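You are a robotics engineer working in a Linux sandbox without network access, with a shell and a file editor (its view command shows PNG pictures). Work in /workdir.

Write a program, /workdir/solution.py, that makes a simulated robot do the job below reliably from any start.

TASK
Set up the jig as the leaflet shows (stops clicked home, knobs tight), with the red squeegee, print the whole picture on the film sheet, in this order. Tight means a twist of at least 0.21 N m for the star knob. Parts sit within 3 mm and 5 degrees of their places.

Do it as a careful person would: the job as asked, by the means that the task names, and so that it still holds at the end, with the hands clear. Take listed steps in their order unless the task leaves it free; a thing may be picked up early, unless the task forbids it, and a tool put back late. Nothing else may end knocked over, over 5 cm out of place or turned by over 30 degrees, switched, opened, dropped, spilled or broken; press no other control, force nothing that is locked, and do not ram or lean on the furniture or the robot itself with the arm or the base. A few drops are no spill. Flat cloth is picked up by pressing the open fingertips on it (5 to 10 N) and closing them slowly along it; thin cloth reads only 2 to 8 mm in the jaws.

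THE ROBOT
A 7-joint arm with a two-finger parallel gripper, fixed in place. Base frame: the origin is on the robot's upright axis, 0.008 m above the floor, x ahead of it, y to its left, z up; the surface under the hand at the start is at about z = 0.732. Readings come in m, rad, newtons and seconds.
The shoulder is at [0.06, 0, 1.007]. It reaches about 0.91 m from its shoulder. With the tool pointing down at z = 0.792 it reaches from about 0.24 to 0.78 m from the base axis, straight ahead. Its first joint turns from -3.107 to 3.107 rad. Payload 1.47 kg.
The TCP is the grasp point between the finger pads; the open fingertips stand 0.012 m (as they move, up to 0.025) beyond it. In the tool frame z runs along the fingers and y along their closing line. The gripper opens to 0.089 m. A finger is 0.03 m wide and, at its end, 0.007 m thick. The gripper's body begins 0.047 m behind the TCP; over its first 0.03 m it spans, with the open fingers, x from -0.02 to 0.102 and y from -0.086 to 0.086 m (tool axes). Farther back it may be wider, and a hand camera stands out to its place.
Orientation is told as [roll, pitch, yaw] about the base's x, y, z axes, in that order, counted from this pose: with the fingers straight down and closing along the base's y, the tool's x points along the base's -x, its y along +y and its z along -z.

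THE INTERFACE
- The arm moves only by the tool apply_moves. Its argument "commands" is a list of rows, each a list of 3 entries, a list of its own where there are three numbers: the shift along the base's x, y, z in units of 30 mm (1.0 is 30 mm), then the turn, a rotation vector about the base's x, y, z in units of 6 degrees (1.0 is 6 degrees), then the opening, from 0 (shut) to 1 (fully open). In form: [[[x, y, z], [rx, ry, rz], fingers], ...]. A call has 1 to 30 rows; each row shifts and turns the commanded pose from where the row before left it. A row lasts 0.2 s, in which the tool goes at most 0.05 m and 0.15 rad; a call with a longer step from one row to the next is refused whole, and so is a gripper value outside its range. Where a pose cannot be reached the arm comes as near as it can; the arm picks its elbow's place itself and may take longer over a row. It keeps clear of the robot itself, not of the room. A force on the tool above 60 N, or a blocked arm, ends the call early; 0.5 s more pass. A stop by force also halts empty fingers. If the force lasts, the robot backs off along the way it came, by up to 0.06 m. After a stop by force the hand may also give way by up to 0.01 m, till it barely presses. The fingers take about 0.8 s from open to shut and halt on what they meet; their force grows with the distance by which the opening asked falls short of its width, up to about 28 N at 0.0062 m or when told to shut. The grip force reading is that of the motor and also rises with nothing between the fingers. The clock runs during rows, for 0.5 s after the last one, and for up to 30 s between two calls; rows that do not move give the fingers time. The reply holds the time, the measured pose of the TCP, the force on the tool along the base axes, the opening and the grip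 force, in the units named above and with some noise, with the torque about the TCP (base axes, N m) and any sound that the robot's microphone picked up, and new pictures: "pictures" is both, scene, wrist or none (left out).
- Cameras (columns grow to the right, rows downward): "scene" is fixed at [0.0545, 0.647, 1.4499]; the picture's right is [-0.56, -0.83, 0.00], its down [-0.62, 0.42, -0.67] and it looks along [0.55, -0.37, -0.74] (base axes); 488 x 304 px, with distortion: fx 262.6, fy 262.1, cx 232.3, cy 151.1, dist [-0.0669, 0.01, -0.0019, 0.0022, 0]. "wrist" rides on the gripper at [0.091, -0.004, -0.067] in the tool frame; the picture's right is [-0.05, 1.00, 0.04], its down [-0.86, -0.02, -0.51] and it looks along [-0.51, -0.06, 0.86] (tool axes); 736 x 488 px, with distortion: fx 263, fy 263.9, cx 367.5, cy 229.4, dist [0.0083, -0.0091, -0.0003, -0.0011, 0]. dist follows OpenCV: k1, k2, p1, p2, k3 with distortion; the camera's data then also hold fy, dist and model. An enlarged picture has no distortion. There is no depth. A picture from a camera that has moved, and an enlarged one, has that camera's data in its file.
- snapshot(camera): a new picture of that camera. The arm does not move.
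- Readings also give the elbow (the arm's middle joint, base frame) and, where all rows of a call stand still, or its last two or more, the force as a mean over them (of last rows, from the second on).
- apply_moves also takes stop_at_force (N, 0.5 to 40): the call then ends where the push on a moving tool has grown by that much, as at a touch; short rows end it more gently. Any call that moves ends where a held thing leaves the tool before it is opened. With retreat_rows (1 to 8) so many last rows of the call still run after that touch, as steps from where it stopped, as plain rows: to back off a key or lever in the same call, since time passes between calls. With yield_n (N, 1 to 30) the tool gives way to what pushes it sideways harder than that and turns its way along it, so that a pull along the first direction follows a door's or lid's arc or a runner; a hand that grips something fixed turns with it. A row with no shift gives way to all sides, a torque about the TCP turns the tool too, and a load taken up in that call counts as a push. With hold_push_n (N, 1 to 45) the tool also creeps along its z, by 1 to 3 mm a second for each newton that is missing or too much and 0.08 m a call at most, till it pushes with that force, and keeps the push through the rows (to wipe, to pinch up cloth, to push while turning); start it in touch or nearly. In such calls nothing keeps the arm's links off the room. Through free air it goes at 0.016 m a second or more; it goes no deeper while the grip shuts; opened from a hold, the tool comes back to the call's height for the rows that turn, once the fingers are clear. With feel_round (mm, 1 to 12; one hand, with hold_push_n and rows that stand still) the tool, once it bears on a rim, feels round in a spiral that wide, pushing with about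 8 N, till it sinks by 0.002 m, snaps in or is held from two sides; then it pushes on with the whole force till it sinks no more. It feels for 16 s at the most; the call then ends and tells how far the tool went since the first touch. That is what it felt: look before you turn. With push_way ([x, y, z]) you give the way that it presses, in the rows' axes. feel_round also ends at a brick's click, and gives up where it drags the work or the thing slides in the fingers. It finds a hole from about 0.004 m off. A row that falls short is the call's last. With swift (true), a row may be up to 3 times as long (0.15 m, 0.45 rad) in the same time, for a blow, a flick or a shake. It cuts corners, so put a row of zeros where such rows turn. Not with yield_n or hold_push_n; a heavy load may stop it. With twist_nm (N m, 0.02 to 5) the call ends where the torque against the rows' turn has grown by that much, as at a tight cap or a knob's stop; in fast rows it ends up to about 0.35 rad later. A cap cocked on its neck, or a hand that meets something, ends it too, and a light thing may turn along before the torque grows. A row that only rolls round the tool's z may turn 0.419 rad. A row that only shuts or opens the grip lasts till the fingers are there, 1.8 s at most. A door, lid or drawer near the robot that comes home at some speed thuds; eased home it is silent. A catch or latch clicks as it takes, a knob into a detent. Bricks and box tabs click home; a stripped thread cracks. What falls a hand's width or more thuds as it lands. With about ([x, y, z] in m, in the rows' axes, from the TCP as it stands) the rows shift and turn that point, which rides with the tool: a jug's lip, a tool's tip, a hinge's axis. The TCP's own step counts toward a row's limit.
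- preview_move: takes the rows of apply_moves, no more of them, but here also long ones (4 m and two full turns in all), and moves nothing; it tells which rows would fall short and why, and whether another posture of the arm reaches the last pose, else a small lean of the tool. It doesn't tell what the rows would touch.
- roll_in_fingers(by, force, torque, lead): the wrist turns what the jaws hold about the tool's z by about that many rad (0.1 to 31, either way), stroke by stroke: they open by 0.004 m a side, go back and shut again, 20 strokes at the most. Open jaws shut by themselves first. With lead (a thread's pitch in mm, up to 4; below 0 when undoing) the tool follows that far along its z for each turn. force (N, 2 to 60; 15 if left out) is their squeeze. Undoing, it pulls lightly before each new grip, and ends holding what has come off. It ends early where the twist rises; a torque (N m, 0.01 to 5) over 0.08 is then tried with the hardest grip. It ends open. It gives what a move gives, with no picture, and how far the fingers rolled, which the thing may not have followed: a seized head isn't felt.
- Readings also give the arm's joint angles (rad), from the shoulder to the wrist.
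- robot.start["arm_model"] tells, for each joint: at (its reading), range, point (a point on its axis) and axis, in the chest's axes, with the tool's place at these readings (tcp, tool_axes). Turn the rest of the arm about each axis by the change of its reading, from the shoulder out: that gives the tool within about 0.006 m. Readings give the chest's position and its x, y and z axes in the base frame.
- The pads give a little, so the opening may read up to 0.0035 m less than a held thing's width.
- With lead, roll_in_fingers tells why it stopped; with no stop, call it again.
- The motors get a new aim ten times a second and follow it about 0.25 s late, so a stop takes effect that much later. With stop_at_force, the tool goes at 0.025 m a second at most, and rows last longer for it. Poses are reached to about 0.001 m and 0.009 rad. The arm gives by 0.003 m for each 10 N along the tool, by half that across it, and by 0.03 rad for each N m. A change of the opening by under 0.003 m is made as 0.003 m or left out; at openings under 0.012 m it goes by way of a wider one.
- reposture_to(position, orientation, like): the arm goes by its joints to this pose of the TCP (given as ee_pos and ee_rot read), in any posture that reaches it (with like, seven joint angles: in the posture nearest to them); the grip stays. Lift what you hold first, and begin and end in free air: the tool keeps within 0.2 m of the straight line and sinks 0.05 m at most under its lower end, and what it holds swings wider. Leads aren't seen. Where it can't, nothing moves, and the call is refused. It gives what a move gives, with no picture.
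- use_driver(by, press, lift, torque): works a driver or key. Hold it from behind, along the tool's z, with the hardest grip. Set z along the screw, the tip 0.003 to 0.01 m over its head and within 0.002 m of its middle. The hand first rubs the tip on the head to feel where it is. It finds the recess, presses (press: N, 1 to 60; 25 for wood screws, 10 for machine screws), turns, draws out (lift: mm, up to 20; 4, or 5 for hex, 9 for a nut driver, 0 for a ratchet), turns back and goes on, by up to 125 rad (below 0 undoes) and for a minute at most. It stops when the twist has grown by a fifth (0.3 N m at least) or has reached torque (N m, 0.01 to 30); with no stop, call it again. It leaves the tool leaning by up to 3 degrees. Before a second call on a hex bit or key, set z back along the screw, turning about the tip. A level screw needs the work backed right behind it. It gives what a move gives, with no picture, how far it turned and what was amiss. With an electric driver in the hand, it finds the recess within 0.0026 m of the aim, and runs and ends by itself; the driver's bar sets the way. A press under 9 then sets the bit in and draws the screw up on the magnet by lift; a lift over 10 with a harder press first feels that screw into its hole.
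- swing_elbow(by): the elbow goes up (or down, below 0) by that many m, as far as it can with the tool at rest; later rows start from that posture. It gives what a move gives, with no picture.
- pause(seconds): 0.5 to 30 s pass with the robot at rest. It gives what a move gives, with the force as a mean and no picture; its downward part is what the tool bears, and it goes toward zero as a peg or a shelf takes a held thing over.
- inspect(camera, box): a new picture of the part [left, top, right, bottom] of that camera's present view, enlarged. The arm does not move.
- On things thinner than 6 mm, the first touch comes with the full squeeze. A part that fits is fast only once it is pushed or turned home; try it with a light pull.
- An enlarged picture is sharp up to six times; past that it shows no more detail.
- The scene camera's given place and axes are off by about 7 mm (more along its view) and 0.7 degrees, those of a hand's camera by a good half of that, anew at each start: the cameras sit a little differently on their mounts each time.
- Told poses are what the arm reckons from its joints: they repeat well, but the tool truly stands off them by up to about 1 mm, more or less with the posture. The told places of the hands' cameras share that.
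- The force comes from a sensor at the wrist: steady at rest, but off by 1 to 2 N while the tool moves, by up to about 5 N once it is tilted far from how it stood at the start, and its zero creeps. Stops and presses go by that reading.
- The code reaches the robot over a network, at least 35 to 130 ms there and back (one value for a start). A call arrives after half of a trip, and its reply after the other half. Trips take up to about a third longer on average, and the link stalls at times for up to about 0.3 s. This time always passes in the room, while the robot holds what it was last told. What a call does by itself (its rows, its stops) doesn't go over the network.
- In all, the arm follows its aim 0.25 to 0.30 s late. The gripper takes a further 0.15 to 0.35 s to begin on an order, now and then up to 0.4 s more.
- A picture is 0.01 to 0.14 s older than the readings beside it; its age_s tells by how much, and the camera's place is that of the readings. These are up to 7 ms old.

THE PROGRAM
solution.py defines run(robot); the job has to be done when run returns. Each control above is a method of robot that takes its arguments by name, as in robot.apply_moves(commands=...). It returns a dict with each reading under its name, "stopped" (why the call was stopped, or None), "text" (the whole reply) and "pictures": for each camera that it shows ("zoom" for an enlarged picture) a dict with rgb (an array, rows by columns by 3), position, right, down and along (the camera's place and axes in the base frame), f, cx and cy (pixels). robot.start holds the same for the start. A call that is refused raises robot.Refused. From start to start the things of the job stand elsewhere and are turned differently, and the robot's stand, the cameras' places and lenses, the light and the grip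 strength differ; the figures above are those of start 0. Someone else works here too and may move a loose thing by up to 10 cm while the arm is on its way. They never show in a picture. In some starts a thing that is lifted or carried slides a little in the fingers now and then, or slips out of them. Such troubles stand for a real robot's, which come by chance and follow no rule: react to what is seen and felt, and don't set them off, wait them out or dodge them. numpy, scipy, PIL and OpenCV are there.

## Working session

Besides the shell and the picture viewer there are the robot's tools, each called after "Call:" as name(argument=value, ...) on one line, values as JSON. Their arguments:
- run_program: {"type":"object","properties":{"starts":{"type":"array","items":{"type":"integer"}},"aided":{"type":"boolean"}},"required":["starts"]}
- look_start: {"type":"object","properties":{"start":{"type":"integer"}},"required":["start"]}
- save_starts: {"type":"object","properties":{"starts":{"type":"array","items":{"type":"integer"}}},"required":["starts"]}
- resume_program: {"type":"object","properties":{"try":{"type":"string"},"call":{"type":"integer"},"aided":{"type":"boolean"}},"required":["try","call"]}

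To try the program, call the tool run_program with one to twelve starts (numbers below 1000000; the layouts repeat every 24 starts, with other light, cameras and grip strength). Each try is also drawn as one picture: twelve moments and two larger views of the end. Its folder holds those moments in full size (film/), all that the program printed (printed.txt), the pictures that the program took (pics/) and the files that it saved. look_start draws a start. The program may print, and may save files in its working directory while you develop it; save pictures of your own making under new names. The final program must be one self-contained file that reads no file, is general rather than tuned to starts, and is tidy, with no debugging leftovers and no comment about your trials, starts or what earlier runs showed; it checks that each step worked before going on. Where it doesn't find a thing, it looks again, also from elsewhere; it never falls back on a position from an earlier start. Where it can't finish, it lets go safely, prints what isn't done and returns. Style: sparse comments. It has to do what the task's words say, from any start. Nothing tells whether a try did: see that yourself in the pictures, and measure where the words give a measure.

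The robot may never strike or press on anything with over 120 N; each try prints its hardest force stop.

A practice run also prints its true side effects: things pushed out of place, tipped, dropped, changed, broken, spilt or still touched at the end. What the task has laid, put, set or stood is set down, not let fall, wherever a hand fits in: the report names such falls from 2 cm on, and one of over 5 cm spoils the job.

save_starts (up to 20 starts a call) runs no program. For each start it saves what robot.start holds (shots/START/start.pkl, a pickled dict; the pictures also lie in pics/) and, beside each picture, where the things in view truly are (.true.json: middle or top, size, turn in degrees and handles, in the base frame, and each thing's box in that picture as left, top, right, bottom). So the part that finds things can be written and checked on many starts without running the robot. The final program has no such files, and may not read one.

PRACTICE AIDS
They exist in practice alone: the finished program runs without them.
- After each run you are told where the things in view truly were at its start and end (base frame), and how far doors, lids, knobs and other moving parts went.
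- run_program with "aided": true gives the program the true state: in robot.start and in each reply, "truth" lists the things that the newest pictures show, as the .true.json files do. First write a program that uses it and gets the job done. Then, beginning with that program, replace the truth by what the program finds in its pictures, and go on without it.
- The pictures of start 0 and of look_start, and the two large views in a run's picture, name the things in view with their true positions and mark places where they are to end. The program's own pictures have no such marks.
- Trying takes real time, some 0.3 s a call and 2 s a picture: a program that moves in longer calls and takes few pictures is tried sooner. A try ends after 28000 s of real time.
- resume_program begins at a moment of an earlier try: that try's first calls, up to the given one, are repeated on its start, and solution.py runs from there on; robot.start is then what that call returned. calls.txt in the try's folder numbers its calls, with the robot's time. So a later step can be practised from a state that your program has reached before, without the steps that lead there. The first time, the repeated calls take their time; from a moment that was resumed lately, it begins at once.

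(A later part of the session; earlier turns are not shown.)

```bash
cd /workdir && cat src/d_jig.py src/e_shapes.py src/f_see.py
```

```text
# The jig's frame: origin on the plate midway between the strips, x toward the end with two pins.
PLATE = (-0.155, 0.168), (-0.160, 0.160)
PLATE_HEIGHT = 0.018
FILM = (-0.118, 0.102), (-0.085, 0.085)
STRIPS = [((-0.140, 0.140), (y - 0.009, y + 0.009)) for y in (-0.104, 0.104)]
STRIP_HEIGHT = 0.003
PINS = [vec(0.153, 0.060, 0), vec(0.153, -0.060, 0), vec(0, 0.123, 0)]
PIN_HEIGHT = 0.014
STUDS = [vec(x, y, 0) for y in (0.127, -0.127) for x in (0.085, -0.085)]
STUD_HEIGHT = 0.050


def within(x, y, box, grow=0.0):
    (x0, x1), (y0, y1) = box
    return (x > x0 - grow) & (x < x1 + grow) & (y > y0 - grow) & (y < y1 + grow)


def best_match(plan, xs, ys, paint, radius, yaws):
    """Where the pattern paint(x, y) suits the plan best, as (score, x, y, yaw)."""
    cell = xs[1] - xs[0]
    n = int(radius / cell)
    x, y = np.meshgrid(*[np.arange(-n, n + 1) * cell] * 2, indexing="ij")
    best = (-np.inf,)
    for yaw in yaws:
        c, s = np.cos(yaw), np.sin(yaw)
        pattern = paint(c * x + s * y, c * y - s * x).astype(np.float32)
        score = cv2.filter2D(plan.astype(np.float32), -1, pattern, borderType=cv2.BORDER_CONSTANT)
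        i, j = np.unravel_index(score.argmax(), score.shape)
        best = max(best, (score[i, j] / np.sum(pattern ** 2), xs[i], ys[j], yaw))
    return best


def spot_jig(view, z):
    """A first guess of the jig's pose from the bright sheet and strips on the dark plate, and its score."""
    def detail(image, valid):
        weight = valid.astype(np.float32)
        mean = cv2.GaussianBlur(image * weight, (0, 0), 5) / (cv2.GaussianBlur(weight, (0, 0), 5) + 1e-6)
        return np.clip(cv2.GaussianBlur((image - mean) * weight, (0, 0), 1), -0.3, 0.3)

    def paint(x, y):
        shade = 1.2 * within(x, y, FILM) + 0.7 * (sum(within(x, y, s) for s in STRIPS) - 1 * within(x, y, PLATE))
        return detail(shade.astype(np.float32), x < 9) * within(x, y, PLATE, 0.015)

    xs, ys = np.arange(-0.2, 0.9, 0.005), np.arange(-0.8, 0.8, 0.005)
    plan, valid = view.plan(Pose([0, 0, z]), xs, ys, np.log(view.rgb.mean(2) + 5))
    score, x, y, yaw = best_match(detail(plan, valid), xs, ys, paint, 0.26, np.radians(np.arange(0, 360, 3)))
    return score, Pose([x, y, z], rz(yaw))


def jig_edges(eye):
    """Edges from bright to dark that show from the eye's place in the jig's frame."""
    rim = rectangle_edges(*PLATE, -0.0008, 0.006)
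    rim = rim[np.sum((eye - rim[:, 0]) * rim[:, 2], 1) < -0.01] * vec(1, 1, -1)[:, None]
    strips = [rectangle_edges(*s, STRIP_HEIGHT - 0.0008, 0.003, 0.004) for s in STRIPS]
    film = rectangle_edges(*FILM, 0.0005)
    edges = np.concatenate([film, rim] + strips)
    return edges, np.arange(len(edges)) < len(film)


def fit_jig(views, jig, reaches, felt=False):
    """Fits the jig's pose and the calibration to the edges, keeping the jig's height if that was felt.

    Also gives the share of the edges that fit.
    """
    def unpack(x):
        return Pose(jig.p + x[:3], rz(x[3]) @ jig.R), Calibration(x[9:])

    def misses(x):
        place, calibration = unpack(x)
        sheet = Pose([x[4], x[5], 0], rz(x[6]))
        out = []
        for view, points, on_film, found, normals in seen:
            points = np.where(on_film[:, None], sheet(points), points)
            pixels = view.project(place(points), calibration.camera(view))
            out.append(np.sum((pixels - found) * normals, 1) + np.where(on_film, x[7], x[8]))
        errors = [(calibration.tool_error(view)(view.tool.p) - view.tool.p) / 0.0006 for view in views]
        return np.concatenate(out + errors + [x / spread])

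    spread = np.r_[1, 1, 1e-5 if felt else 1, 1, [0.003] * 3, 1, 1, [0.012] * 6, [0.002] * 7]
    x, priors = np.zeros(len(spread)), len(spread) + 3 * len(views)
    for reach in reaches:
        place, calibration = unpack(x)
        seen, sought = [], 0
        for view in views:
            view.correct(calibration)
            edges, on_film = jig_edges(place.local(view.pose.p))
            pixels, normals = view.edge_normals(place(edges[:, 0]), edges[:, 1] @ place.R.T, edges[:, 2] @ place.R.T)
            found, strength = view.find_edges(view.rgb.mean(2), pixels, normals, reach)
            good = strength > 5
            sought += view.shows(pixels).sum()
            seen.append((view, edges[good, 0], on_film[good], found[good], normals[good]))
        x = robust_fit(misses, x, 0.1 * reach + 0.1, priors)
    place, calibration = unpack(x)
    for view in views:
        view.correct(calibration)
    return place, calibration, np.sum(np.abs(misses(x)[:-priors]) < 1.0) / max(sought, 200)
def rings(*profile, sides=40):
    angles = np.arange(sides) * 2 * np.pi / sides
    return np.array([(r * np.cos(a), r * np.sin(a), z) for r, z in profile for a in angles]) * MM


def knob_pieces():
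    angles = np.radians(np.arange(-18, 19, 4.5))
    lobe = np.array([(14.3 + 2.0 * np.cos(6 * a)) * level(a) for a in angles] + [vec(8, 7.5, 0), vec(8, -7.5, 0)]) * MM
    lobe = np.r_[lobe + 3 * MM * UP, lobe + 12.5 * MM * UP]
    return [rings((9, -13), (9, 3)), rings((12.3, 3), (12.3, 12.5))] + [lobe @ rz(k * np.pi / 3) for k in range(6)]


def centred(x, y, z):
    return (-x / 2, x / 2), (-y / 2, y / 2), (-z / 2, z / 2)


# Each thing in its own frame: round ones about z, a stop's hole toward -z, the screen's ink toward +x.
ROUND = {"stop": (0.008, 0.021), "spacer": (0.009, 0.027), "knob": (0.0165, 0.026)}
BOXES = {
    "bar": [centred(0.220, 0.040, 0.009)],
    "screen": [((-0.145, 0.145), (y - 0.0125, y + 0.0125), (-0.0125, 0.0125)) for y in (-0.1025, 0.1025)]
    + [((x - 0.0125, x + 0.0125), (-0.115, 0.115), (-0.0125, 0.0125)) for x in (-0.1325, 0.1325)]
    + [((-0.125, 0.125), (-0.095, 0.095), (-0.0125, -0.012))],
    "squeegee": [((-0.011, 0.011), (-0.075, 0.075), (-0.025, 0.049)), centred(0.008, 0.15, 0.098)],
    "holder": [((-0.024, 0.024), (-0.086, 0.086), (0, 0.009))]
    + [((-0.024, 0.024), (y - 0.014, y + 0.014), (0, 0.058)) for y in (-0.072, 0.072)],
    "leaflet": [((-0.004, 0.29), (-0.199, 0.199), (-0.06, 0.003))],
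    "wall": [((0.45, 0.6), (-1, 1), (0, 1)), ((0.37, 0.6), (0.25, 1), (0, 0.09))],
    "column": [((-0.065, 0.065), (-0.065, 0.065), (-0.4, 0.05))],
    "jig": [PLATE + ((-PLATE_HEIGHT, 0),)] + [strip + ((0, STRIP_HEIGHT),) for strip in STRIPS]
    + [((p[0] - 0.003, p[0] + 0.003), (p[1] - 0.003, p[1] + 0.003), (0, h))
       for places, h in ((PINS, PIN_HEIGHT), (STUDS, STUD_HEIGHT)) for p in places],
}
PIECES = {"stop": [rings((8, -10.5), (8, 9.2), (7, 10.5))], "spacer": [rings((9, -13.5), (9, 13.5))],
          "knob": knob_pieces(), **{kind: [box_corners(*b) for b in boxes] for kind, boxes in BOXES.items()},
          "squeegee": [np.concatenate([box_corners((-x, x), (-0.075, 0.075), (-0.025, z)) for x, z in ((0.011, 0.046), (0.008, 0.049))])]}
MESH = (-0.120, 0.095), (-0.090, 0.090)
ON_SIDE = turn([0, np.pi / 2, 0])


class Thing:
    def __init__(self, kind, pose, quality=1.0, size=1.0):
        self.kind, self.pose, self.quality = kind, pose, quality
        self.boxes = size * np.array(BOXES.get(kind, []))
        self.pieces = [size * piece for piece in PIECES[kind]]
        self.corners = np.concatenate(self.pieces)
        self.fixed = kind in ("jig", "holder", "leaflet", "wall", "column")
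        self.way_known = self.fallen = False
        self.failures = 0

    @property
    def lying(self):
        return self.kind in ROUND and abs(self.pose.R[2, 2]) < 0.7

    @property
    def upside_down(self):
        return self.kind in ("stop", "knob") and self.pose.R[2, 2] < -0.7

    @property
    def rest_height(self):
        """How high its middle is above its lowest point."""
        return -np.min(self.corners @ self.pose.R[2])

    def distances(self, points):
        """How far the points are from each of the thing's pieces; below zero within it."""
        q = self.pose.local(points)
        if self.kind in ROUND:
            radius, height = ROUND[self.kind]
            gaps = [np.c_[np.hypot(q[:, 0], q[:, 1]) - radius, np.abs(q[:, 2]) - height / 2]]
        else:
            gaps = [np.maximum(np.min(box, 1) - q, q - np.max(box, 1)) for box in self.boxes]
        return np.array([np.linalg.norm(np.maximum(g, 0), axis=1) + np.minimum(g.max(1), 0) for g in gaps])

    def distance(self, points):
        return self.distances(points).min(0)

    def points(self):
        if self.kind in ROUND:
            radius, height = np.array(ROUND[self.kind]) / MM
            return rings(*[(radius, z) for z in np.linspace(-height / 2, height / 2, 5)], sides=16)
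        return np.concatenate([skin((x, y, z[0]), (x, y, z[1]), 0.012) for x, y, z in self.boxes])

    def hulls(self, view, chosen=True):
        for piece in itertools.compress(self.pieces, np.broadcast_to(chosen, len(self.pieces))):
            if view.pose.local(self.pose(piece))[:, 2].max() > 0:
                pixels = view.project(self.pose(piece))
                order = cv2.convexHull(pixels.astype(np.float32), returnPoints=False)[:, 0]
                yield piece[order], pixels[order]

    def mask(self, view, grow=0.0, chosen=True):
        mask = np.zeros(view.rgb.shape[:2], np.uint8)
        rim = int(min(2 * grow * view.f[0] / max(view.pose.local(self.pose.p)[2], 0.1), 200))
        for _, pixels in self.hulls(view, chosen):
            hull = np.round(pixels).astype(np.int32)
            cv2.fillConvexPoly(mask, hull, 1)
            if rim:
                cv2.polylines(mask, [hull], True, 1, rim)
        return mask > 0

    def outline(self, view, count=120):
        """Points of the thing, in its own frame, that lie on its outline in the view, with the normals there."""
        hulls = list(self.hulls(view))
        if not hulls:
            return np.zeros((0, 3)), np.zeros((0, 2))
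        sides = [np.roll(pixels, -1, 0) - pixels for _, pixels in hulls]
        normals = [unit(np.c_[side[:, 1], -side[:, 0]]) for side in sides]
        all_points, all_normals = [], []
        for k, (corners, _) in enumerate(hulls):
            ends = np.r_[0, np.cumsum(np.linalg.norm(sides[k], axis=1))]
            at = np.interp(np.linspace(0, ends[-1], count, endpoint=False), ends, np.arange(len(ends)))
            i, share = at.astype(int) % len(corners), at[:, None] % 1
            points = corners[i] * (1 - share) + np.roll(corners, -1, 0)[i] * share
            pixels = view.project(self.pose(points)) + 0.3 * normals[k][i]
            free = np.ones(count, bool)
            for (_, other), n in zip(hulls, normals):
                free &= n is normals[k] or (pixels @ n.T - np.sum(other * n, 1)).max(1) > 0
            all_points.append(points[free])
            all_normals.append(normals[k][i][free])
        return np.concatenate(all_points), np.concatenate(all_normals)

    def mesh_border(self, view):
        """The same for the border of a screen's teal area, which the frame hides in part."""
        eye, opening, parts = self.pose.local(view.pose.p), centred(0.24, 0.18, 0)[:2], []
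        for own, other, z in ((MESH, opening, -0.012), (opening, MESH, 0.0125)):
            edges = rectangle_edges(*own, z)
            through = eye + (edges[:, 0] - eye) * (eye[2] + z) / (eye[2] - z)
            parts.append(edges[within(through[:, 0], through[:, 1], other, 0.0005)])
        edges, R = np.concatenate(parts), self.pose.R
        return edges[:, 0], view.edge_normals(self.pose(edges[:, 0]), edges[:, 1] @ R.T, edges[:, 2] @ R.T)[1]
def ramp(x, low, high):
    return np.clip((x - low) / (high - low), 0, 1).astype(np.float32)


def shade(view, kind):
    """How much each pixel has the colour of this kind of thing, judged against the table's colour."""
    tone = np.log((cv2.GaussianBlur(view.rgb, (0, 0), 0.5 + view.f[0] / 2000) + 4) / (view.table + 4))
    red, yellow = tone[..., 0] - tone[..., 1], tone[..., 1] - tone[..., 2]
    if kind == "stop":
        return ramp(red - 0.7 * np.maximum(yellow, 0), 0.12, 0.55)
    if kind == "squeegee":
        return ramp(red - 0.7 * np.maximum(yellow, 0), 0.1, 0.42)
    if kind == "spacer":
        return ramp(yellow - 0.8 * np.maximum(red - 0.25, 0), 0.1, 0.48)
    if kind == "bar":
        return ramp(np.minimum(-yellow - 0.3 * red, -1.3 * yellow), 0.15, 0.55)
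    if kind == "screen":
        return ramp(-red - 0.4 * np.maximum(yellow, 0), -0.2, 0.3)
    light = tone.max(2).astype(np.float32)
    small = cv2.resize(light, None, fx=0.125, fy=0.125, interpolation=cv2.INTER_AREA)
    around = cv2.morphologyEx(small, cv2.MORPH_CLOSE, np.ones([int(view.f[0] / 24) | 1] * 2))
    around = np.clip(cv2.resize(cv2.GaussianBlur(around, (0, 0), 2), light.shape[::-1]), -0.35, 0.2)
    return ramp(around - light - np.clip(yellow, -0.15, 0.3) - 2 * np.maximum(np.abs(red) - 0.12, 0), 0.3, 0.8)


def flat_move(pose, x):
    return Pose(pose.p + vec(x[0], x[1], 0), rz(x[2]) @ pose.R)


def slide(hold, change):
    """A pose in the tool frame, after as much of the change as the pads allow."""
    return Pose(change.p * (1, 0, 1), turn(turn_of(change.R) * (0, 1, 0))) * hold


def free_move(pose, x):
    return Pose(pose.p + x[:3], turn(x[3:6]) @ pose.R)


class Shot:
    """A view as it shows one kind of thing: how much each pixel has its colour, and which pixels count."""

    def __init__(self, view, kind, valid=None):
        self.view, self.kind, self.image = view, kind, shade(view, kind)
        self.valid = view.clear > 0 if valid is None else valid

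    def cover(self, thing, hidden=False):
        """The share of the thing that is in plain view, and how much of that has its colour."""
        mask = thing.mask(self.view)
        whole = self.view.shows(self.view.project(thing.pose(thing.corners))).mean()
        shown = mask & self.valid & np.logical_not(hidden)
        return min(whole, shown.sum() / max(mask.sum(), 1)), float(self.image[shown].mean()) if shown.any() else 0.0

    def edges(self, thing, span, least):
        """Points of the thing's outline, the edges found for them, their normals; and how many there should be."""
        view = self.view
        points, normals = thing.mesh_border(view) if thing.kind == "screen" else thing.outline(view)
        if len(points) < 20:
            return (points[:0], normals[:0], normals[:0]), 20
        pixels = view.project(thing.pose(points))
        found, strength = view.find_edges(self.image, pixels, normals, span)
        shown = view.shows(pixels) & (view.sample(self.valid.view(np.uint8), pixels, cv2.INTER_NEAREST) > 0)
        good = shown & (strength * max(0.5, span / 40) > 0.02)
        return (points[good], found[good], normals[good]), max(shown.sum(), least * len(shown))


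def fit_outline(shots, thing, reaches, move=flat_move, spread=(0.015, 0.015, 3), least=0.28):
    """Moves the thing till its outline lies on the edges in the shots. Returns the share of the outline that does."""
    def misses(x):
        pose = move(start, x)
        return np.concatenate([np.sum((shot.view.project(pose(points)) - found) * normals, 1) + np.tanh(x[-1])
                               for shot, (points, found, normals) in zip(shots, edges)] + [x / (*spread, 0.4)])

    if move is flat_move and thing.kind in ("stop", "spacer") and not thing.lying:
        spread = (*spread[:2], 1e-6)
    start, x = thing.pose, np.zeros(len(spread) + 1)
    scale = shots[0].view.f[0] / max(shots[0].view.pose.local(start.p)[2], 0.6 * norm(shots[0].view.pose.p - start.p))
    for reach in reaches:
        span = max(2.0, reach * scale)
        edges, counts = zip(*(shot.edges(thing, span, least) for shot in shots))
        if sum(len(points) for points, _, _ in edges) < 15:
            return 0.0
        x = robust_fit(misses, x, 0.3 + 0.12 * span, len(x))
        thing.pose = move(start, x)
    depths = np.concatenate([shot.view.pose.local(thing.pose(points))[:, 2] for shot, (points, _, _) in zip(shots, edges)])
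    slack = np.maximum(1.0, (0.6 if thing.kind in ROUND else 0.9) * MM * shots[0].view.f[0] / np.maximum(depths, 0.04))
    return np.sum(np.abs(misses(x)[:-len(x)]) < slack) / sum(counts)


def wrong_way(view, pose):
    """How unlike the rest of the screen's frame the place of the rail at the ink's end looks."""
    def tone(xs, ys):
        plan, valid = view.plan(pose * Pose([0, 0, 0.0125]), np.linspace(*xs, 20), np.linspace(*ys, 20))
        return [np.log(np.median(plan[valid], 0) + 4)] if valid.mean() > 0.25 else []

    wood, rail = tone((-0.1, 0.1), (0.096, 0.11)) + tone((-0.1, 0.1), (-0.11, -0.096)), tone((0.128, 0.14), (-0.1, 0.1))
    if not wood or not rail:
        return np.nan
    off = rail[0] - np.mean(wood, 0)
    return 0.25 * abs(off.mean()) + norm(np.diff(off))


def fit_screen(shots, mesh, **freedom):
    """The teal mesh gives the screen's pose but for a half turn; the frame reaches farther at the ink's end."""
    fits = [Thing("screen", mesh * Pose(R=rz(flip)) * Pose([-np.mean(MESH[0]), 0, 0])) for flip in (0, np.pi)]
    for fit in fits:
        fit.quality = fit_outline(shots, fit, (0.02, 0.008, 0.003, 0.002), least=0.6, **freedom)
    doubt = np.nansum([wrong_way(shot.view, fits[0].pose) - wrong_way(shot.view, fits[1].pose) for shot in shots])
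    screen = fits[int(doubt > 0)]
    screen.way_known = abs(doubt) > 0.05
    return screen


def fit_fallen(shots, middle, yaw):
    """Fits of a large thing that lies anyhow, with its middle and its length roughly as given."""
    kind, freedom = shots[0].kind, {"move": free_move, "spread": (0.1, 0.1, 0.1, 1, 1, 1)}
    if kind == "screen":
        return [fit_screen(shots, Pose(middle, rz(yaw + k * np.pi / 2)), **freedom) for k in range(2)]
    across = rz(0 if kind == "bar" else np.pi / 2)
    fits = [Thing(kind, Pose(middle, rz(yaw) @ turn([roll, 0, 0]) @ across)) for roll in (0, 0.7, -0.7, np.pi / 2)]
    for fit in fits:
        fit.quality = fit_outline(shots, fit, (0.02, 0.008, 0.003, 0.002), **freedom)
        if fit.pose.R[2, 2] < 0:
            fit.pose = fit.pose * Pose(R=TOOL_DOWN)
    return fits


def rests(kind, yaw):
    """The ways a round part may lie, as its axes and the height of its middle."""
    radius, height = ROUND[kind]
    if kind != "knob":
        return [(np.eye(3), height / 2)] + [(rz(yaw + k * np.pi / 3) @ ON_SIDE, radius) for k in range(3)]
    ways = [(rz(k * np.pi / 9) @ flip, height / 2) for flip in (np.eye(3), TOOL_DOWN) for k in range(3)]
    return ways + [(rz(yaw + k * np.pi / 4) @ ON_SIDE @ rz(np.pi / 6), 0.0145) for k in range(8)]


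def fit_round(shot, pixel, ground, on_pin=False):
    """The round part that best explains the patch of colour at this pixel."""
    def rate(thing):
        edges = fit_outline([shot], thing, (0.005, 0.002, 0.001))
        shown, colour = shot.cover(thing)
        around = shot.image[thing.mask(view, 0.005) & ~thing.mask(view, 0.002) & shot.valid]
        apart = min(1, 1.2 - 1.3 * around.sum() / max(around.size, 1))
        usual = thing.lying if kind == "stop" and not on_pin else thing.pose.R[2, 2] > 0.9
        thing.quality = edges * apart * min(1, colour / 0.75) * min(1, shown / 0.7) * (1 if usual else 0.85)

    view, kind, best = shot.view, shot.kind, None
    for axes, height in sorted(rests(kind, 0), key=lambda way: (way[0][2, 2] > 0.9) == (kind == "stop")):
        if on_pin and axes[2, 2] < 0.9:
            continue
        thing = Thing(kind, Pose(view.on_level(pixel, ground + height), axes))
        rate(thing)
        best = max(best or thing, thing, key=lambda t: t.quality)
        if best.quality > 0.85:
            break
    return best


def patches(plan, cell, radius):
    """Middles of the separate patches in a plan that are about as wide as a part of this radius."""
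    solid = ndimage.binary_fill_holes(plan > 0.5).astype(np.uint8)
    depth = cv2.GaussianBlur(cv2.distanceTransform(solid, cv2.DIST_L2, 5), (0, 0), 0.3 * radius / cell) * cell
    peaks = (depth == ndimage.maximum_filter(depth, int(2.4 * radius / cell))) & (depth > 0.45 * radius)
    inner, outer = (cv2.GaussianBlur(plan.astype(np.float32), (0, 0), k * radius / cell) for k in (0.4, 1.5))
    return np.argwhere(peaks & (depth < 1.25 * radius) & (inner - outer > 0.25))
```

```bash
cd /workdir && cat src/g_bench.py src/h_hand.py src/i_grip.py src/k_eye.py
```

```text
PARTS = {"screen": 1, "bar": 2, "stop": 3, "spacer": 4, "knob": 4}
BENCH = (-0.215, 0.46), (-0.74, 0.70)


class Bench:
    """What is known to be on the table."""

    def __init__(self, jig, shoulder):
        self.top = jig.raised(-PLATE_HEIGHT)
        self.things = [Thing("jig", jig), Thing("wall", self.top), Thing("column", Pose(shoulder))]
        self.colours = {}

    def all(self, *kinds):
        return [t for t in self.things if t.kind in kinds]

    def loose(self, kind):
        return [t for t in self.all(kind) if not t.fixed]

    def forget(self, *things):
        self.things = [t for t in self.things if t not in things]

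    def ground(self, point, but=None):
        """The height of whatever a small part at this place would rest on."""
        z = self.top.p[2]
        for thing in self.all("jig", "screen", "bar"):
            x, y, _ = thing.pose.local(point)
            for box in BOXES[thing.kind]:
                if thing is not but and np.ptp(box[0]) > 0.01 and within(x, y, box[:2]):
                    z = max(z, thing.pose.p[2] + box[2][1])
        return z

    def bears(self, points):
        x, y, _ = self.top.local(points).T
        return within(x, y, BENCH, -0.05).all()

    def gap(self, points, room, skip=(), most=0.03):
        """The least distance from the points to the things, less the room that each point asks for."""
        for thing in self.things:
            if thing not in skip:
                corners = thing.pose(thing.corners)
                outside = np.maximum(corners.min(0) - points, points - corners.max(0)).max(1)
                near = outside - room < most
                if near.any():
                    most = min(most, np.min(thing.distance(points[near]) - room[near]))
        return most

    def plain(self, view, kinds, grow=0.004):
        """The pixels that neither the hand nor things of these kinds take up."""
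        valid = view.clear > 0
        for thing in self.all(*kinds):
            valid &= ~thing.mask(view, grow)
        return valid

    def open_to(self, view, kind):
        """The pixels where nothing stands that has a colour like this kind's."""
        alike = ("squeegee", "holder") if kind in ("stop", "knob") else ()
        return self.plain(view, ("leaflet", *alike), 0.001)

    def unhidden(self, view, thing):
        """The pixels where neither the hand nor another thing is in front of this thing."""
        points = thing.pose(thing.points())
        points = points[::len(points) // 80 + 1]
        rays = points + np.arange(0.005, 0.15, 0.003)[:, None, None] * unit(view.pose.p - points)
        valid = self.open_to(view, thing.kind)
        for other in self.things:
            if other is not thing and (thing.kind, other.kind) != ("squeegee", "holder"):
                valid &= ~other.mask(view, 0.0015, other.distances(rays.reshape(-1, 3)).min(1)[:len(other.pieces)] < 0)
        return valid

    def in_sight(self, view, thing):
        ray = thing.pose.p + np.arange(0, 0.15, 0.004)[:, None] * unit(view.pose.p - thing.pose.p)
        return all(t.distance(ray).min() > 0 for t in self.all("squeegee", "holder", "screen", "jig") if t is not thing)

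    def balance(self, view):
        """Gives the view the table's colour, from itself or else from the last such picture that showed it."""
        pixels = np.stack(np.meshgrid(*[np.arange(4, n, 8) for n in view.size.astype(int)]), -1).reshape(-1, 2)
        x, y, _ = self.top.local(view.on_level(pixels, self.top.p[2])).T
        bare = self.plain(view, set(PIECES) - {"wall", "column"})[pixels[:, 1], pixels[:, 0]] & within(x, y, BENCH, -0.06)
        enlarged = not view.dist.any()
        if bare.sum() > 300:
            self.colours[enlarged] = np.median(view.rgb[pixels[bare, 1], pixels[bare, 0]], 0)
        view.table = self.colours.get(enlarged, self.colours.get(False, np.median(view.rgb, (0, 1))))
        return view

    def plan(self, view, image, height, cell):
        xs, ys = (np.arange(*span, cell) for span in BENCH)
        plan, valid = view.plan(self.top.raised(height), xs, ys, image)
        eye = self.top.local(view.pose.p)
        steep = np.hypot(xs[:, None] - eye[0], ys - eye[1]) < 1.3 * (eye[2] - height)
        return plan * (valid & steep), xs, ys

    def find_leaflet(self, view):
        """Its eight drawings on white give its place."""
        u, v = (grid.ravel() for grid in np.meshgrid(np.arange(0.008, 0.28, 0.014), np.arange(-0.19, 0.195, 0.014)))
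        darkness = {0.056: (1, 0.8, 0.35, 0.45), 0.178: (0.3, 0.45, 0.45, 1)}
        pattern = -sum(dark * within(u - row, v - column, centred(0.056, 0.072, 0)[:2])
                       for row in darkness for column, dark in zip((-0.142, -0.047, 0.047, 0.142), darkness[row]))
        pattern[within(u, v, ((0.017, 0.103), (-0.185, -0.1)))] = -1
        light = cv2.GaussianBlur(view.rgb.mean(2), (0, 0), view.f[0] / 80)
        slope = turn([0, -np.pi / 3, 0])

        def scores(spots, yaw, size):
            pixels = view.project(self.top(spots[:, None] + size * np.c_[u, v, 0 * u] @ (rz(yaw) @ slope).T))
            shown = view.shows(pixels) + 1e-6
            a, b = (shown * (t - np.sum(t * shown, 1, keepdims=True) / shown.sum(1, keepdims=True))
                    for t in (view.sample(light, pixels), pattern))
            return np.sum(unit(a) * unit(b), 1) * np.minimum(shown.mean(1) / 0.7, 1)

        def misfit(x):
            return (x[3] - 1.07) ** 2 - scores(vec([x[0], x[1], 0]), *x[2:])[0]

        spots = np.array(list(itertools.product(np.arange(0.2, 0.42, 0.012), np.arange(-0.25, 0.25, 0.012), [0])))
        guesses = [np.r_[spots[scores(spots, yaw, size).argmax(), :2], yaw, size]
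                   for yaw in np.arange(-0.35, 0.36, 0.07) for size in (1.0, 1.07, 1.14)]
        fit = min((minimize(misfit, x, method="Nelder-Mead") for x in sorted(guesses, key=misfit)[:3]), key=lambda r: r.fun)
        log('leaflet', fit.x, fit.fun)
        if fit.fun < -0.55:
            self.forget(*self.all("leaflet"))
            self.things.append(Thing("leaflet", self.top * Pose([*fit.x[:2], 0], rz(fit.x[2]) @ slope), size=fit.x[3]))

    def spot_screen(self, shot):
        def paint(x, y):
            return 1.5 * within(x + middle, y, MESH) - 0.5 * within(x + middle, y, MESH, 0.02)

        middle = np.mean(MESH[0])
        teal = (ramp(shot.image, 0.55, 0.85) - 0.3) * self.plain(shot.view, ("bar", "leaflet"))
        score, x, y, yaw = best_match(*self.plan(shot.view, teal, 0.01, 0.005), paint, 0.175, np.radians(np.arange(0, 180, 3)))
        if score > 0.2:
            ground = PLATE_HEIGHT + STRIP_HEIGHT if within(x, y, PLATE) else 0.0
            yield fit_screen([shot], self.top * Pose([x, y, ground + 0.0125], rz(yaw)))

    def find_squeegee(self, views):
        """Only its top shows red at that height from every side. It stands in its holder."""
        def paint(x, y):
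            top = BOXES["squeegee"][0][:2]
            return 1.4 * within(x, y, top) - 0.4 * within(x, y, top, 0.012)

        shots = [Shot(view, "squeegee") for view in views]
        red, seen = 1, 0
        for shot in shots:
            plan, xs, ys = self.plan(shot.view, shot.image + 1, 0.105, 0.003)
            red, seen = np.minimum(red, np.where(plan > 0, plan - 1, 1)), seen + (plan > 0)
        score, x, y, yaw = best_match(red * (seen >= min(2, len(views))), xs, ys, paint, 0.1, np.radians(np.arange(-90, 90, 2)))
        if score < 0.3:
            return None
        squeegee = Thing("squeegee", self.top * Pose([x, y, 0.057], rz(yaw)))
        squeegee.quality = fit_outline(shots, squeegee, (0.008, 0.004, 0.002))
        log('squeegee', score, squeegee.quality, self.top.local(squeegee.pose.p))
        self.forget(*self.all("squeegee", "holder"))
        self.things += [squeegee, Thing("holder", squeegee.pose.raised(-0.057))]
        return squeegee

    def spot_round(self, shot):
        view, kind = shot.view, shot.kind
        radius, height = ROUND[kind]
        middle = 0.6 * height
        plan, xs, ys = self.plan(view, shot.image * shot.valid, middle, 0.0015)
        for i, j in patches(plan, 0.0015, radius)[:30]:
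            spot = self.top([xs[i], ys[j], middle])
            pixel = view.project(spot)
            if not any(t.fixed and t.mask(view, 0.004)[int(pixel[1]), int(pixel[0])] for t in self.all(kind)):
                grounds = {self.ground(view.on_level(pixel, spot[2] + h)) for h in (0, PLATE_HEIGHT, 0.046)}
                fits = [fit_round(shot, pixel, ground) for ground in grounds]
                fits = [t for t, ground in zip(fits, grounds) if abs(self.ground(t.pose.p) - ground) < 0.004]
                yield from sorted(fits, key=lambda t: -t.quality)[:1]

    def spot_bars(self, shot):
        def paint(x, y):
            return 1.5 * within(x, y, top) - 0.5 * within(x, y, top, 0.006)

        view, top = shot.view, BOXES["bar"][0][:2]
        plan, xs, ys = self.plan(view, ((shot.image - 0.5) * shot.valid).astype(np.float32), 0.009, 0.003)
        for thing in self.all("bar"):
            if thing.fixed:
                plan[self.plan(view, thing.mask(view, 0.005).astype(np.float32), 0.009, 0.003)[0] > 0] = 0
        for _ in range(2):
            if (plan > 0).sum() < 300:
                return
            _, x, y, yaw = best_match(plan + 0.6 * np.maximum(plan, 0), xs, ys, paint, 0.125, np.radians(np.arange(0, 180, 3)))
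            bar = Thing("bar", self.top * Pose([x, y, 0.0045], rz(yaw)))
            edges = fit_outline([shot], bar, (0.008, 0.003, 0.002))
            shown, colour = shot.cover(bar)
            bar.quality = edges * min(1, colour / 0.8) * min(1, shown / 0.8)
            yield bar
            q = (np.stack(np.meshgrid(xs, ys, [0], indexing="ij"), -1)[:, :, 0] - [x, y, 0]) @ rz(yaw)
            plan[within(q[..., 0], q[..., 1], top, 0.003)] = -0.5

    def spot(self, shot):
        return {"bar": self.spot_bars, "screen": self.spot_screen}.get(shot.kind, self.spot_round)(shot)

    def stray_shot(self, view, kind):
        """The view without the known things that have this kind's colour."""
        alike = ("stop", "holder") if kind == "squeegee" else ("bar",)
        return Shot(view, kind, self.plain(view, ("leaflet", *alike), 0.003))

    def stray_patch(self, shot):
        """The middle and the way of the largest patch of the colour, if it is large; else None."""
        plan, xs, ys = self.plan(shot.view, shot.image * shot.valid, 0.025, 0.003)
        solid = ndimage.binary_opening(plan > 0.8)
        labels = ndimage.label(ndimage.binary_dilation(solid, iterations=8))[0] * solid
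        sizes = np.bincount(labels[solid], minlength=1)
        if sizes.max() < 130:
            return None
        (i, j), (a, b), angle = cv2.minAreaRect(np.argwhere(labels == sizes.argmax()).astype(np.float32))
        return self.top([xs[0] + 0.003 * i, ys[0] + 0.003 * j, 0.025]), self.top.yaw + np.radians(angle + 90 * (b > a))

    def update(self, view):
        """Takes in what the view shows of the loose parts, and drops those that it shows to be gone."""
        for kind, count in PARTS.items():
            if len(self.all(kind)) - len(self.loose(kind)) == count:
                self.forget(*self.loose(kind))
                continue
            shot, seen = Shot(view, kind, self.open_to(view, kind)), []
            for new in [t for t in self.spot(shot) if t.quality > 0.62 and self.in_sight(view, t)]:
                apart = {"bar": 0.03, "screen": np.inf}.get(kind, 0.014)
                same = [t for t in self.all(kind) if norm((t.pose.p - new.pose.p)[:2]) < apart]
                old = same[0] if same else new
                if not same:
                    self.things.append(new)
                    log('   new', kind, (self.top.local(new.pose.p) * 1000).round(), round(new.quality, 2), new.pose.R[2, 2].round())
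                elif not old.fixed and not old.fallen:
                    if new.quality > old.quality or new.quality > 0.8 and norm(old.pose.p - new.pose.p) > 0.004:
                        self.shift(old, new)
                seen.append(old)
            for old in self.loose(kind):
                if old not in seen and self.in_sight(view, old):
                    nearer = [t.mask(view) for t in self.all("squeegee", "holder", *ROUND) if t is not old]
                    shown, colour = shot.cover(old, np.any(nearer, 0))
                    if shown > {"bar": 0.45, "screen": 0.85}.get(kind, 0.7) and colour < (0.6 if kind == "bar" else 0.3):
                        log('   gone', kind, (self.top.local(old.pose.p) * 1000).round(), shown, colour)
                        self.forget(old)

    @staticmethod
    def shift(old, new):
        """Gives a known thing its newly measured pose, keeping which way round it is."""
        axis = 0 if old.kind == "bar" else 2
        agree = old.pose.R[:, axis] @ new.pose.R[:, axis]
        old.way_known = new.way_known or old.way_known and abs(agree) > 0.9 and norm(old.pose.p - new.pose.p) < 0.014
        flip = np.diag([-1.0, -1, 1]) if old.kind == "bar" else np.diag([1.0, -1, -1])
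        old.pose = Pose(new.pose.p, new.pose.R @ flip) if agree < 0 and (old.kind == "bar" or old.way_known) else new.pose
        old.quality = new.quality
def skin(near, far, gap):
    """Points on the surface between two rectangles across the tool's z, each as ((x0, x1), (y0, y1), z)."""
    low, high = (np.array([[r[0][k], r[1][k], r[2]] for r in (near, far)]) for k in (0, 1))
    spans = np.r_[np.abs(high - low).max(0)[:2], max(norm(low[1] - low[0]), norm(high[1] - high[0]))]
    s = np.stack(np.meshgrid(*[np.linspace(0, 1, int(span / gap) + 2) for span in spans]), -1).reshape(-1, 3)
    s = s[np.any((s == 0) | (s == 1), 1)]
    low, high = (ends[0] + s[:, 2:] * (ends[1] - ends[0]) for ends in (low, high))
    return low + s * (high - low)


class Hand:
    """The hand as points in the tool frame; the fourth column is the room that each should be given."""

    def __init__(self, bracket):
        def roomy(points, room):
            return np.c_[points, np.full(len(points), room)]

        def both(x, y):
            return (-x, x), (-y, y)

        body = np.r_[skin((*both(0.025, 0.05), -0.047), (*both(0.038, 0.05), -0.153), 0.008),
                     skin(((-0.056, -0.03), (-0.018, 0.018), -0.081), ((-0.056, -0.03), (-0.018, 0.018), -0.12), 0.008),
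                     bracket(skin((*both(0.014, 0.014), 0), (*both(0.014, 0.014), -0.028), 0.007))]
        stalk = np.linspace([0.035, 0, -0.12], bracket([0, 0, -0.014]), 12)
        wrist = rings((40, -155), (56, -168), (45, -185), (48, -205), (48, -225), (48, -245), (48, -265), (35, -290), sides=24)
        self.rigid = np.r_[roomy(body, 0.005), roomy(stalk, 0.014), roomy(wrist, 0.012)]
        self.known = {}

    def points(self, width):
        width = round(width, 3)
        if width not in self.known:
            tip, h = tip_reach(width), width / 2
            pad, back = ((-0.0155, 0.0155), (h, h + 0.007)), ((-0.009, 0.009), (h, h + 0.0145))
            finger = np.r_[skin(((-0.013, 0.013), pad[1], tip), (*pad, tip - 0.0025), 0.003),
                           skin((*pad, tip - 0.0025), (*pad, tip - 0.041), 0.004),
                           skin((*back, tip - 0.008), (*back, tip - 0.041), 0.005)]
            knee = h + 0.052 - 0.22 * h
            links = np.r_[skin(((-0.015, 0.015), (h + 0.002, h + 0.016), tip - 0.041),
                               ((-0.015, 0.015), (0.014 + 0.45 * h, 0.03 + 0.65 * h), -0.047), 0.006),
                          skin(((-0.007, 0.007), (h + 0.005, h + 0.018), tip - 0.045),
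                               ((-0.007, 0.007), (h + 0.02, knee), tip - 0.072), 0.006),
                          skin(((-0.007, 0.007), (0.04, knee), tip - 0.072), ((-0.007, 0.007), (0.04, knee), tip - 0.09), 0.008)]
            side = np.r_[np.c_[finger, np.zeros(len(finger))], np.c_[links, np.full(len(links), 0.002)]]
            self.known[width] = np.r_[side, side * [1, -1, 1, 1], self.rigid]
        return self.known[width]


def pinch(point, yaw, lean, width, below, aside=0.0):
    """The tool's pose that has the point amid the pads, with their lowest corner that far below it."""
    R, slant = tool_axes(yaw, lean), max(abs(lean), 1e-6)
    forward = level(yaw) if lean <= 0 else -level(yaw)
    front = min(below / np.tan(slant), 0.031 / np.cos(slant) - below * np.tan(slant))
    corner = point - below * UP - forward * (front - below * np.tan(slant)) / 2
    return Pose(corner + aside * level(yaw) - R @ vec(-0.0155 if lean > 0 else 0.0155, 0, tip_reach(width)), R)
LEANS = (0, 0.25, -0.25, 0.5, -0.5, 0.8)


class Grip:
    """A way to hold a thing: `hold` is its pose in the tool frame, `axes` how it is to stand from this grip."""

    def __init__(self, thing, tool, width, cost, rough=False):
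        self.hold, self.width, self.cost, self.rough = tool.inv() * thing.pose, width, cost, rough
        self.opening = width + 0.014
        self.axes = upright(thing.pose.R)

    def tool(self, pose):
        return pose * self.hold.inv()


def plain_grips(thing, leans=LEANS):
    """Grips from above, with the hand leaning by these angles about its closing line."""
    if thing.kind not in ROUND:
        thing = Thing(thing.kind, Pose(thing.pose.p, upright(thing.pose.R)))
    pose, both = thing.pose, vec(0, np.pi)
    if thing.kind == "screen":
        ways = [(pose([0, y, 0.001]), pose.yaw + both, 0.025, 0.009, (0, -0.015, 0.015, -0.03, 0.03), 0) for y in (-0.1025, 0.1025)]
        ways.append((pose([-0.1325, 0, 0.001]), pose.yaw + both + np.pi / 2, 0.025, 0.009, (0,), 0.5))
    elif thing.kind == "bar":
        ways = [(pose.p, pose.yaw + both, 0.04, 0.003, (0, -0.01, 0.01, -0.02, 0.02, -0.035, 0.035, -0.055, 0.055), 0)]
    elif thing.kind == "squeegee":
        ways = [(pose([0, 0, 0.033]), pose.yaw + both + np.pi / 2, 0.022, 0.016, (0,), 0)]
    elif thing.lying:
        radius, height = ROUND[thing.kind]
        yaws = heading(pose.R[:, 2]) + both
        ways = [(pose.p, yaws, 2 * radius, thing.rest_height - 0.0023, (0, -0.006, 0.006, -0.011, 0.011), 0),
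                (pose.p, yaws + np.pi / 2, height, thing.rest_height - 0.003, (0, -0.006, 0.006, -0.011, 0.011), 0.3)]
    elif thing.kind == "knob" and thing.upside_down:
        ways = [(pose.p + 0.005 * UP, pose.yaw + np.arange(0.5, 6) * np.pi / 3, 0.018, 0.007, (0,), 0)]
    elif thing.kind == "knob":
        ways = [(pose([0, 0, 0.008]), pose.yaw + np.arange(6) * np.pi / 3, 0.029, 0.014, (0,), 0)]
    else:
        radius, height = ROUND[thing.kind]
        ways = [(pose.p + (height / 2 - 0.008) * UP, np.arange(12) * np.pi / 6, 2 * radius, 0.008, (0, -0.008, 0.008), 0)]
    return [Grip(thing, pinch(point, yaw, lean, width, below, aside), width, cost + abs(lean) + 25 * abs(aside))
            for point, yaws, width, below, asides, cost in ways for yaw in yaws for aside in asides for lean in leans]


def raising_grips(thing):
    """Slanting grips on a lying part, from which a quarter turn of the wrist stands it up."""
    radius, height = ROUND[thing.kind]
    pose, grips = thing.pose, []
    for end in (1, -1) if thing.kind == "spacer" else (1,):
        point, yaw = pose([0, 0, end * (height / 2 - 0.0045)]), heading(end * pose.R[:, 2])
        below = min(point[2] - pose.p[2] + thing.rest_height - 0.0012, 0.011)
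        for flip, lean, cost in ((0, 1.0, 0), (0, 0.87, 0.2), (np.pi, -0.52, 0.3)):
            width = np.ptp(pose(thing.corners) @ level(yaw + np.pi / 2))
            grips.append(Grip(thing, pinch(point, yaw + flip, lean, width, below), width, cost))
            grips[-1].axes = end * upright(end * pose.R)
    return grips


def rough_grip(thing, yaw, lean, tilt, aside, depth):
    """A grip askew, good only for getting a part out of a tight place; the last three run from -1 to 1."""
    point = thing.pose.p
    if thing.kind == "bar":
        yaw -= wrap(yaw - thing.pose.yaw, np.pi)
        below, sideways, along = 0.003, 0.0, 0.095 * aside
    else:
        sideways, along = 0.25 * tilt, 0.012 * aside
        below = thing.rest_height - 0.003 + 0.0015 * depth if thing.lying else 0.007 + 0.002 * depth
        point = point if thing.lying else point + (thing.rest_height - 0.004) * UP
    width = np.ptp(thing.pose(thing.corners) @ level(yaw + np.pi / 2))
    tool = Pose(point, turn(sideways * level(yaw))) * pinch(np.zeros(3), yaw, lean, width, below, along)
    askew = abs(np.sin(2 * (yaw - heading(thing.pose.R[:, 2])))) if thing.lying else 0.0
    return Grip(thing, tool, width, 0.3 * (abs(lean) + tilt ** 2 + aside ** 2 + askew) + 0.1 * (1 - depth), True)


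def working_grips(thing):
    """The grips from which the thing can go to its place."""
    return [] if thing.upside_down else raising_grips(thing) if thing.lying else plain_grips(thing)


def upright(R):
    """These axes, turned the shortest way till the third points up."""
    return turn(unit(np.cross(R[:, 2], UP)) * np.arccos(np.clip(R[2, 2], -1, 1))) @ R
class Eye:
    def __init__(self, arm):
        self.arm = arm
        self.calibration = Calibration()
        self.lens = View(arm.robot.start["pictures"]["wrist"], arm)
        self.bracket = arm.pose.inv() * self.lens.told

    def camera(self, tool):
        return tool * self.bracket * self.calibration.mount

    def tool_for(self, place, axes):
        """The tool's pose that puts the camera at this place."""
        return Pose(place - self.camera(Pose(R=axes)).p, axes)

    def look(self):
        return View(self.arm.robot.snapshot(camera="wrist")["pictures"]["wrist"], self.arm, self.calibration)

    def zoom(self, point, radius):
        pixels = self.lens.project(point + radius * np.r_[np.eye(3), -np.eye(3)], self.camera(self.arm.pose))
        size = self.lens.size
        half = size / 2 * np.clip((np.ptp(pixels, axis=0) / size).max(), 1 / 6, 0.95)
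        middle = np.clip(pixels.mean(0), half, size - half)
        box = [int(v) for v in np.r_[middle - half, middle + half]]
        return View(self.arm.robot.inspect(camera="wrist", box=box)["pictures"]["zoom"], self.arm, self.calibration)
```

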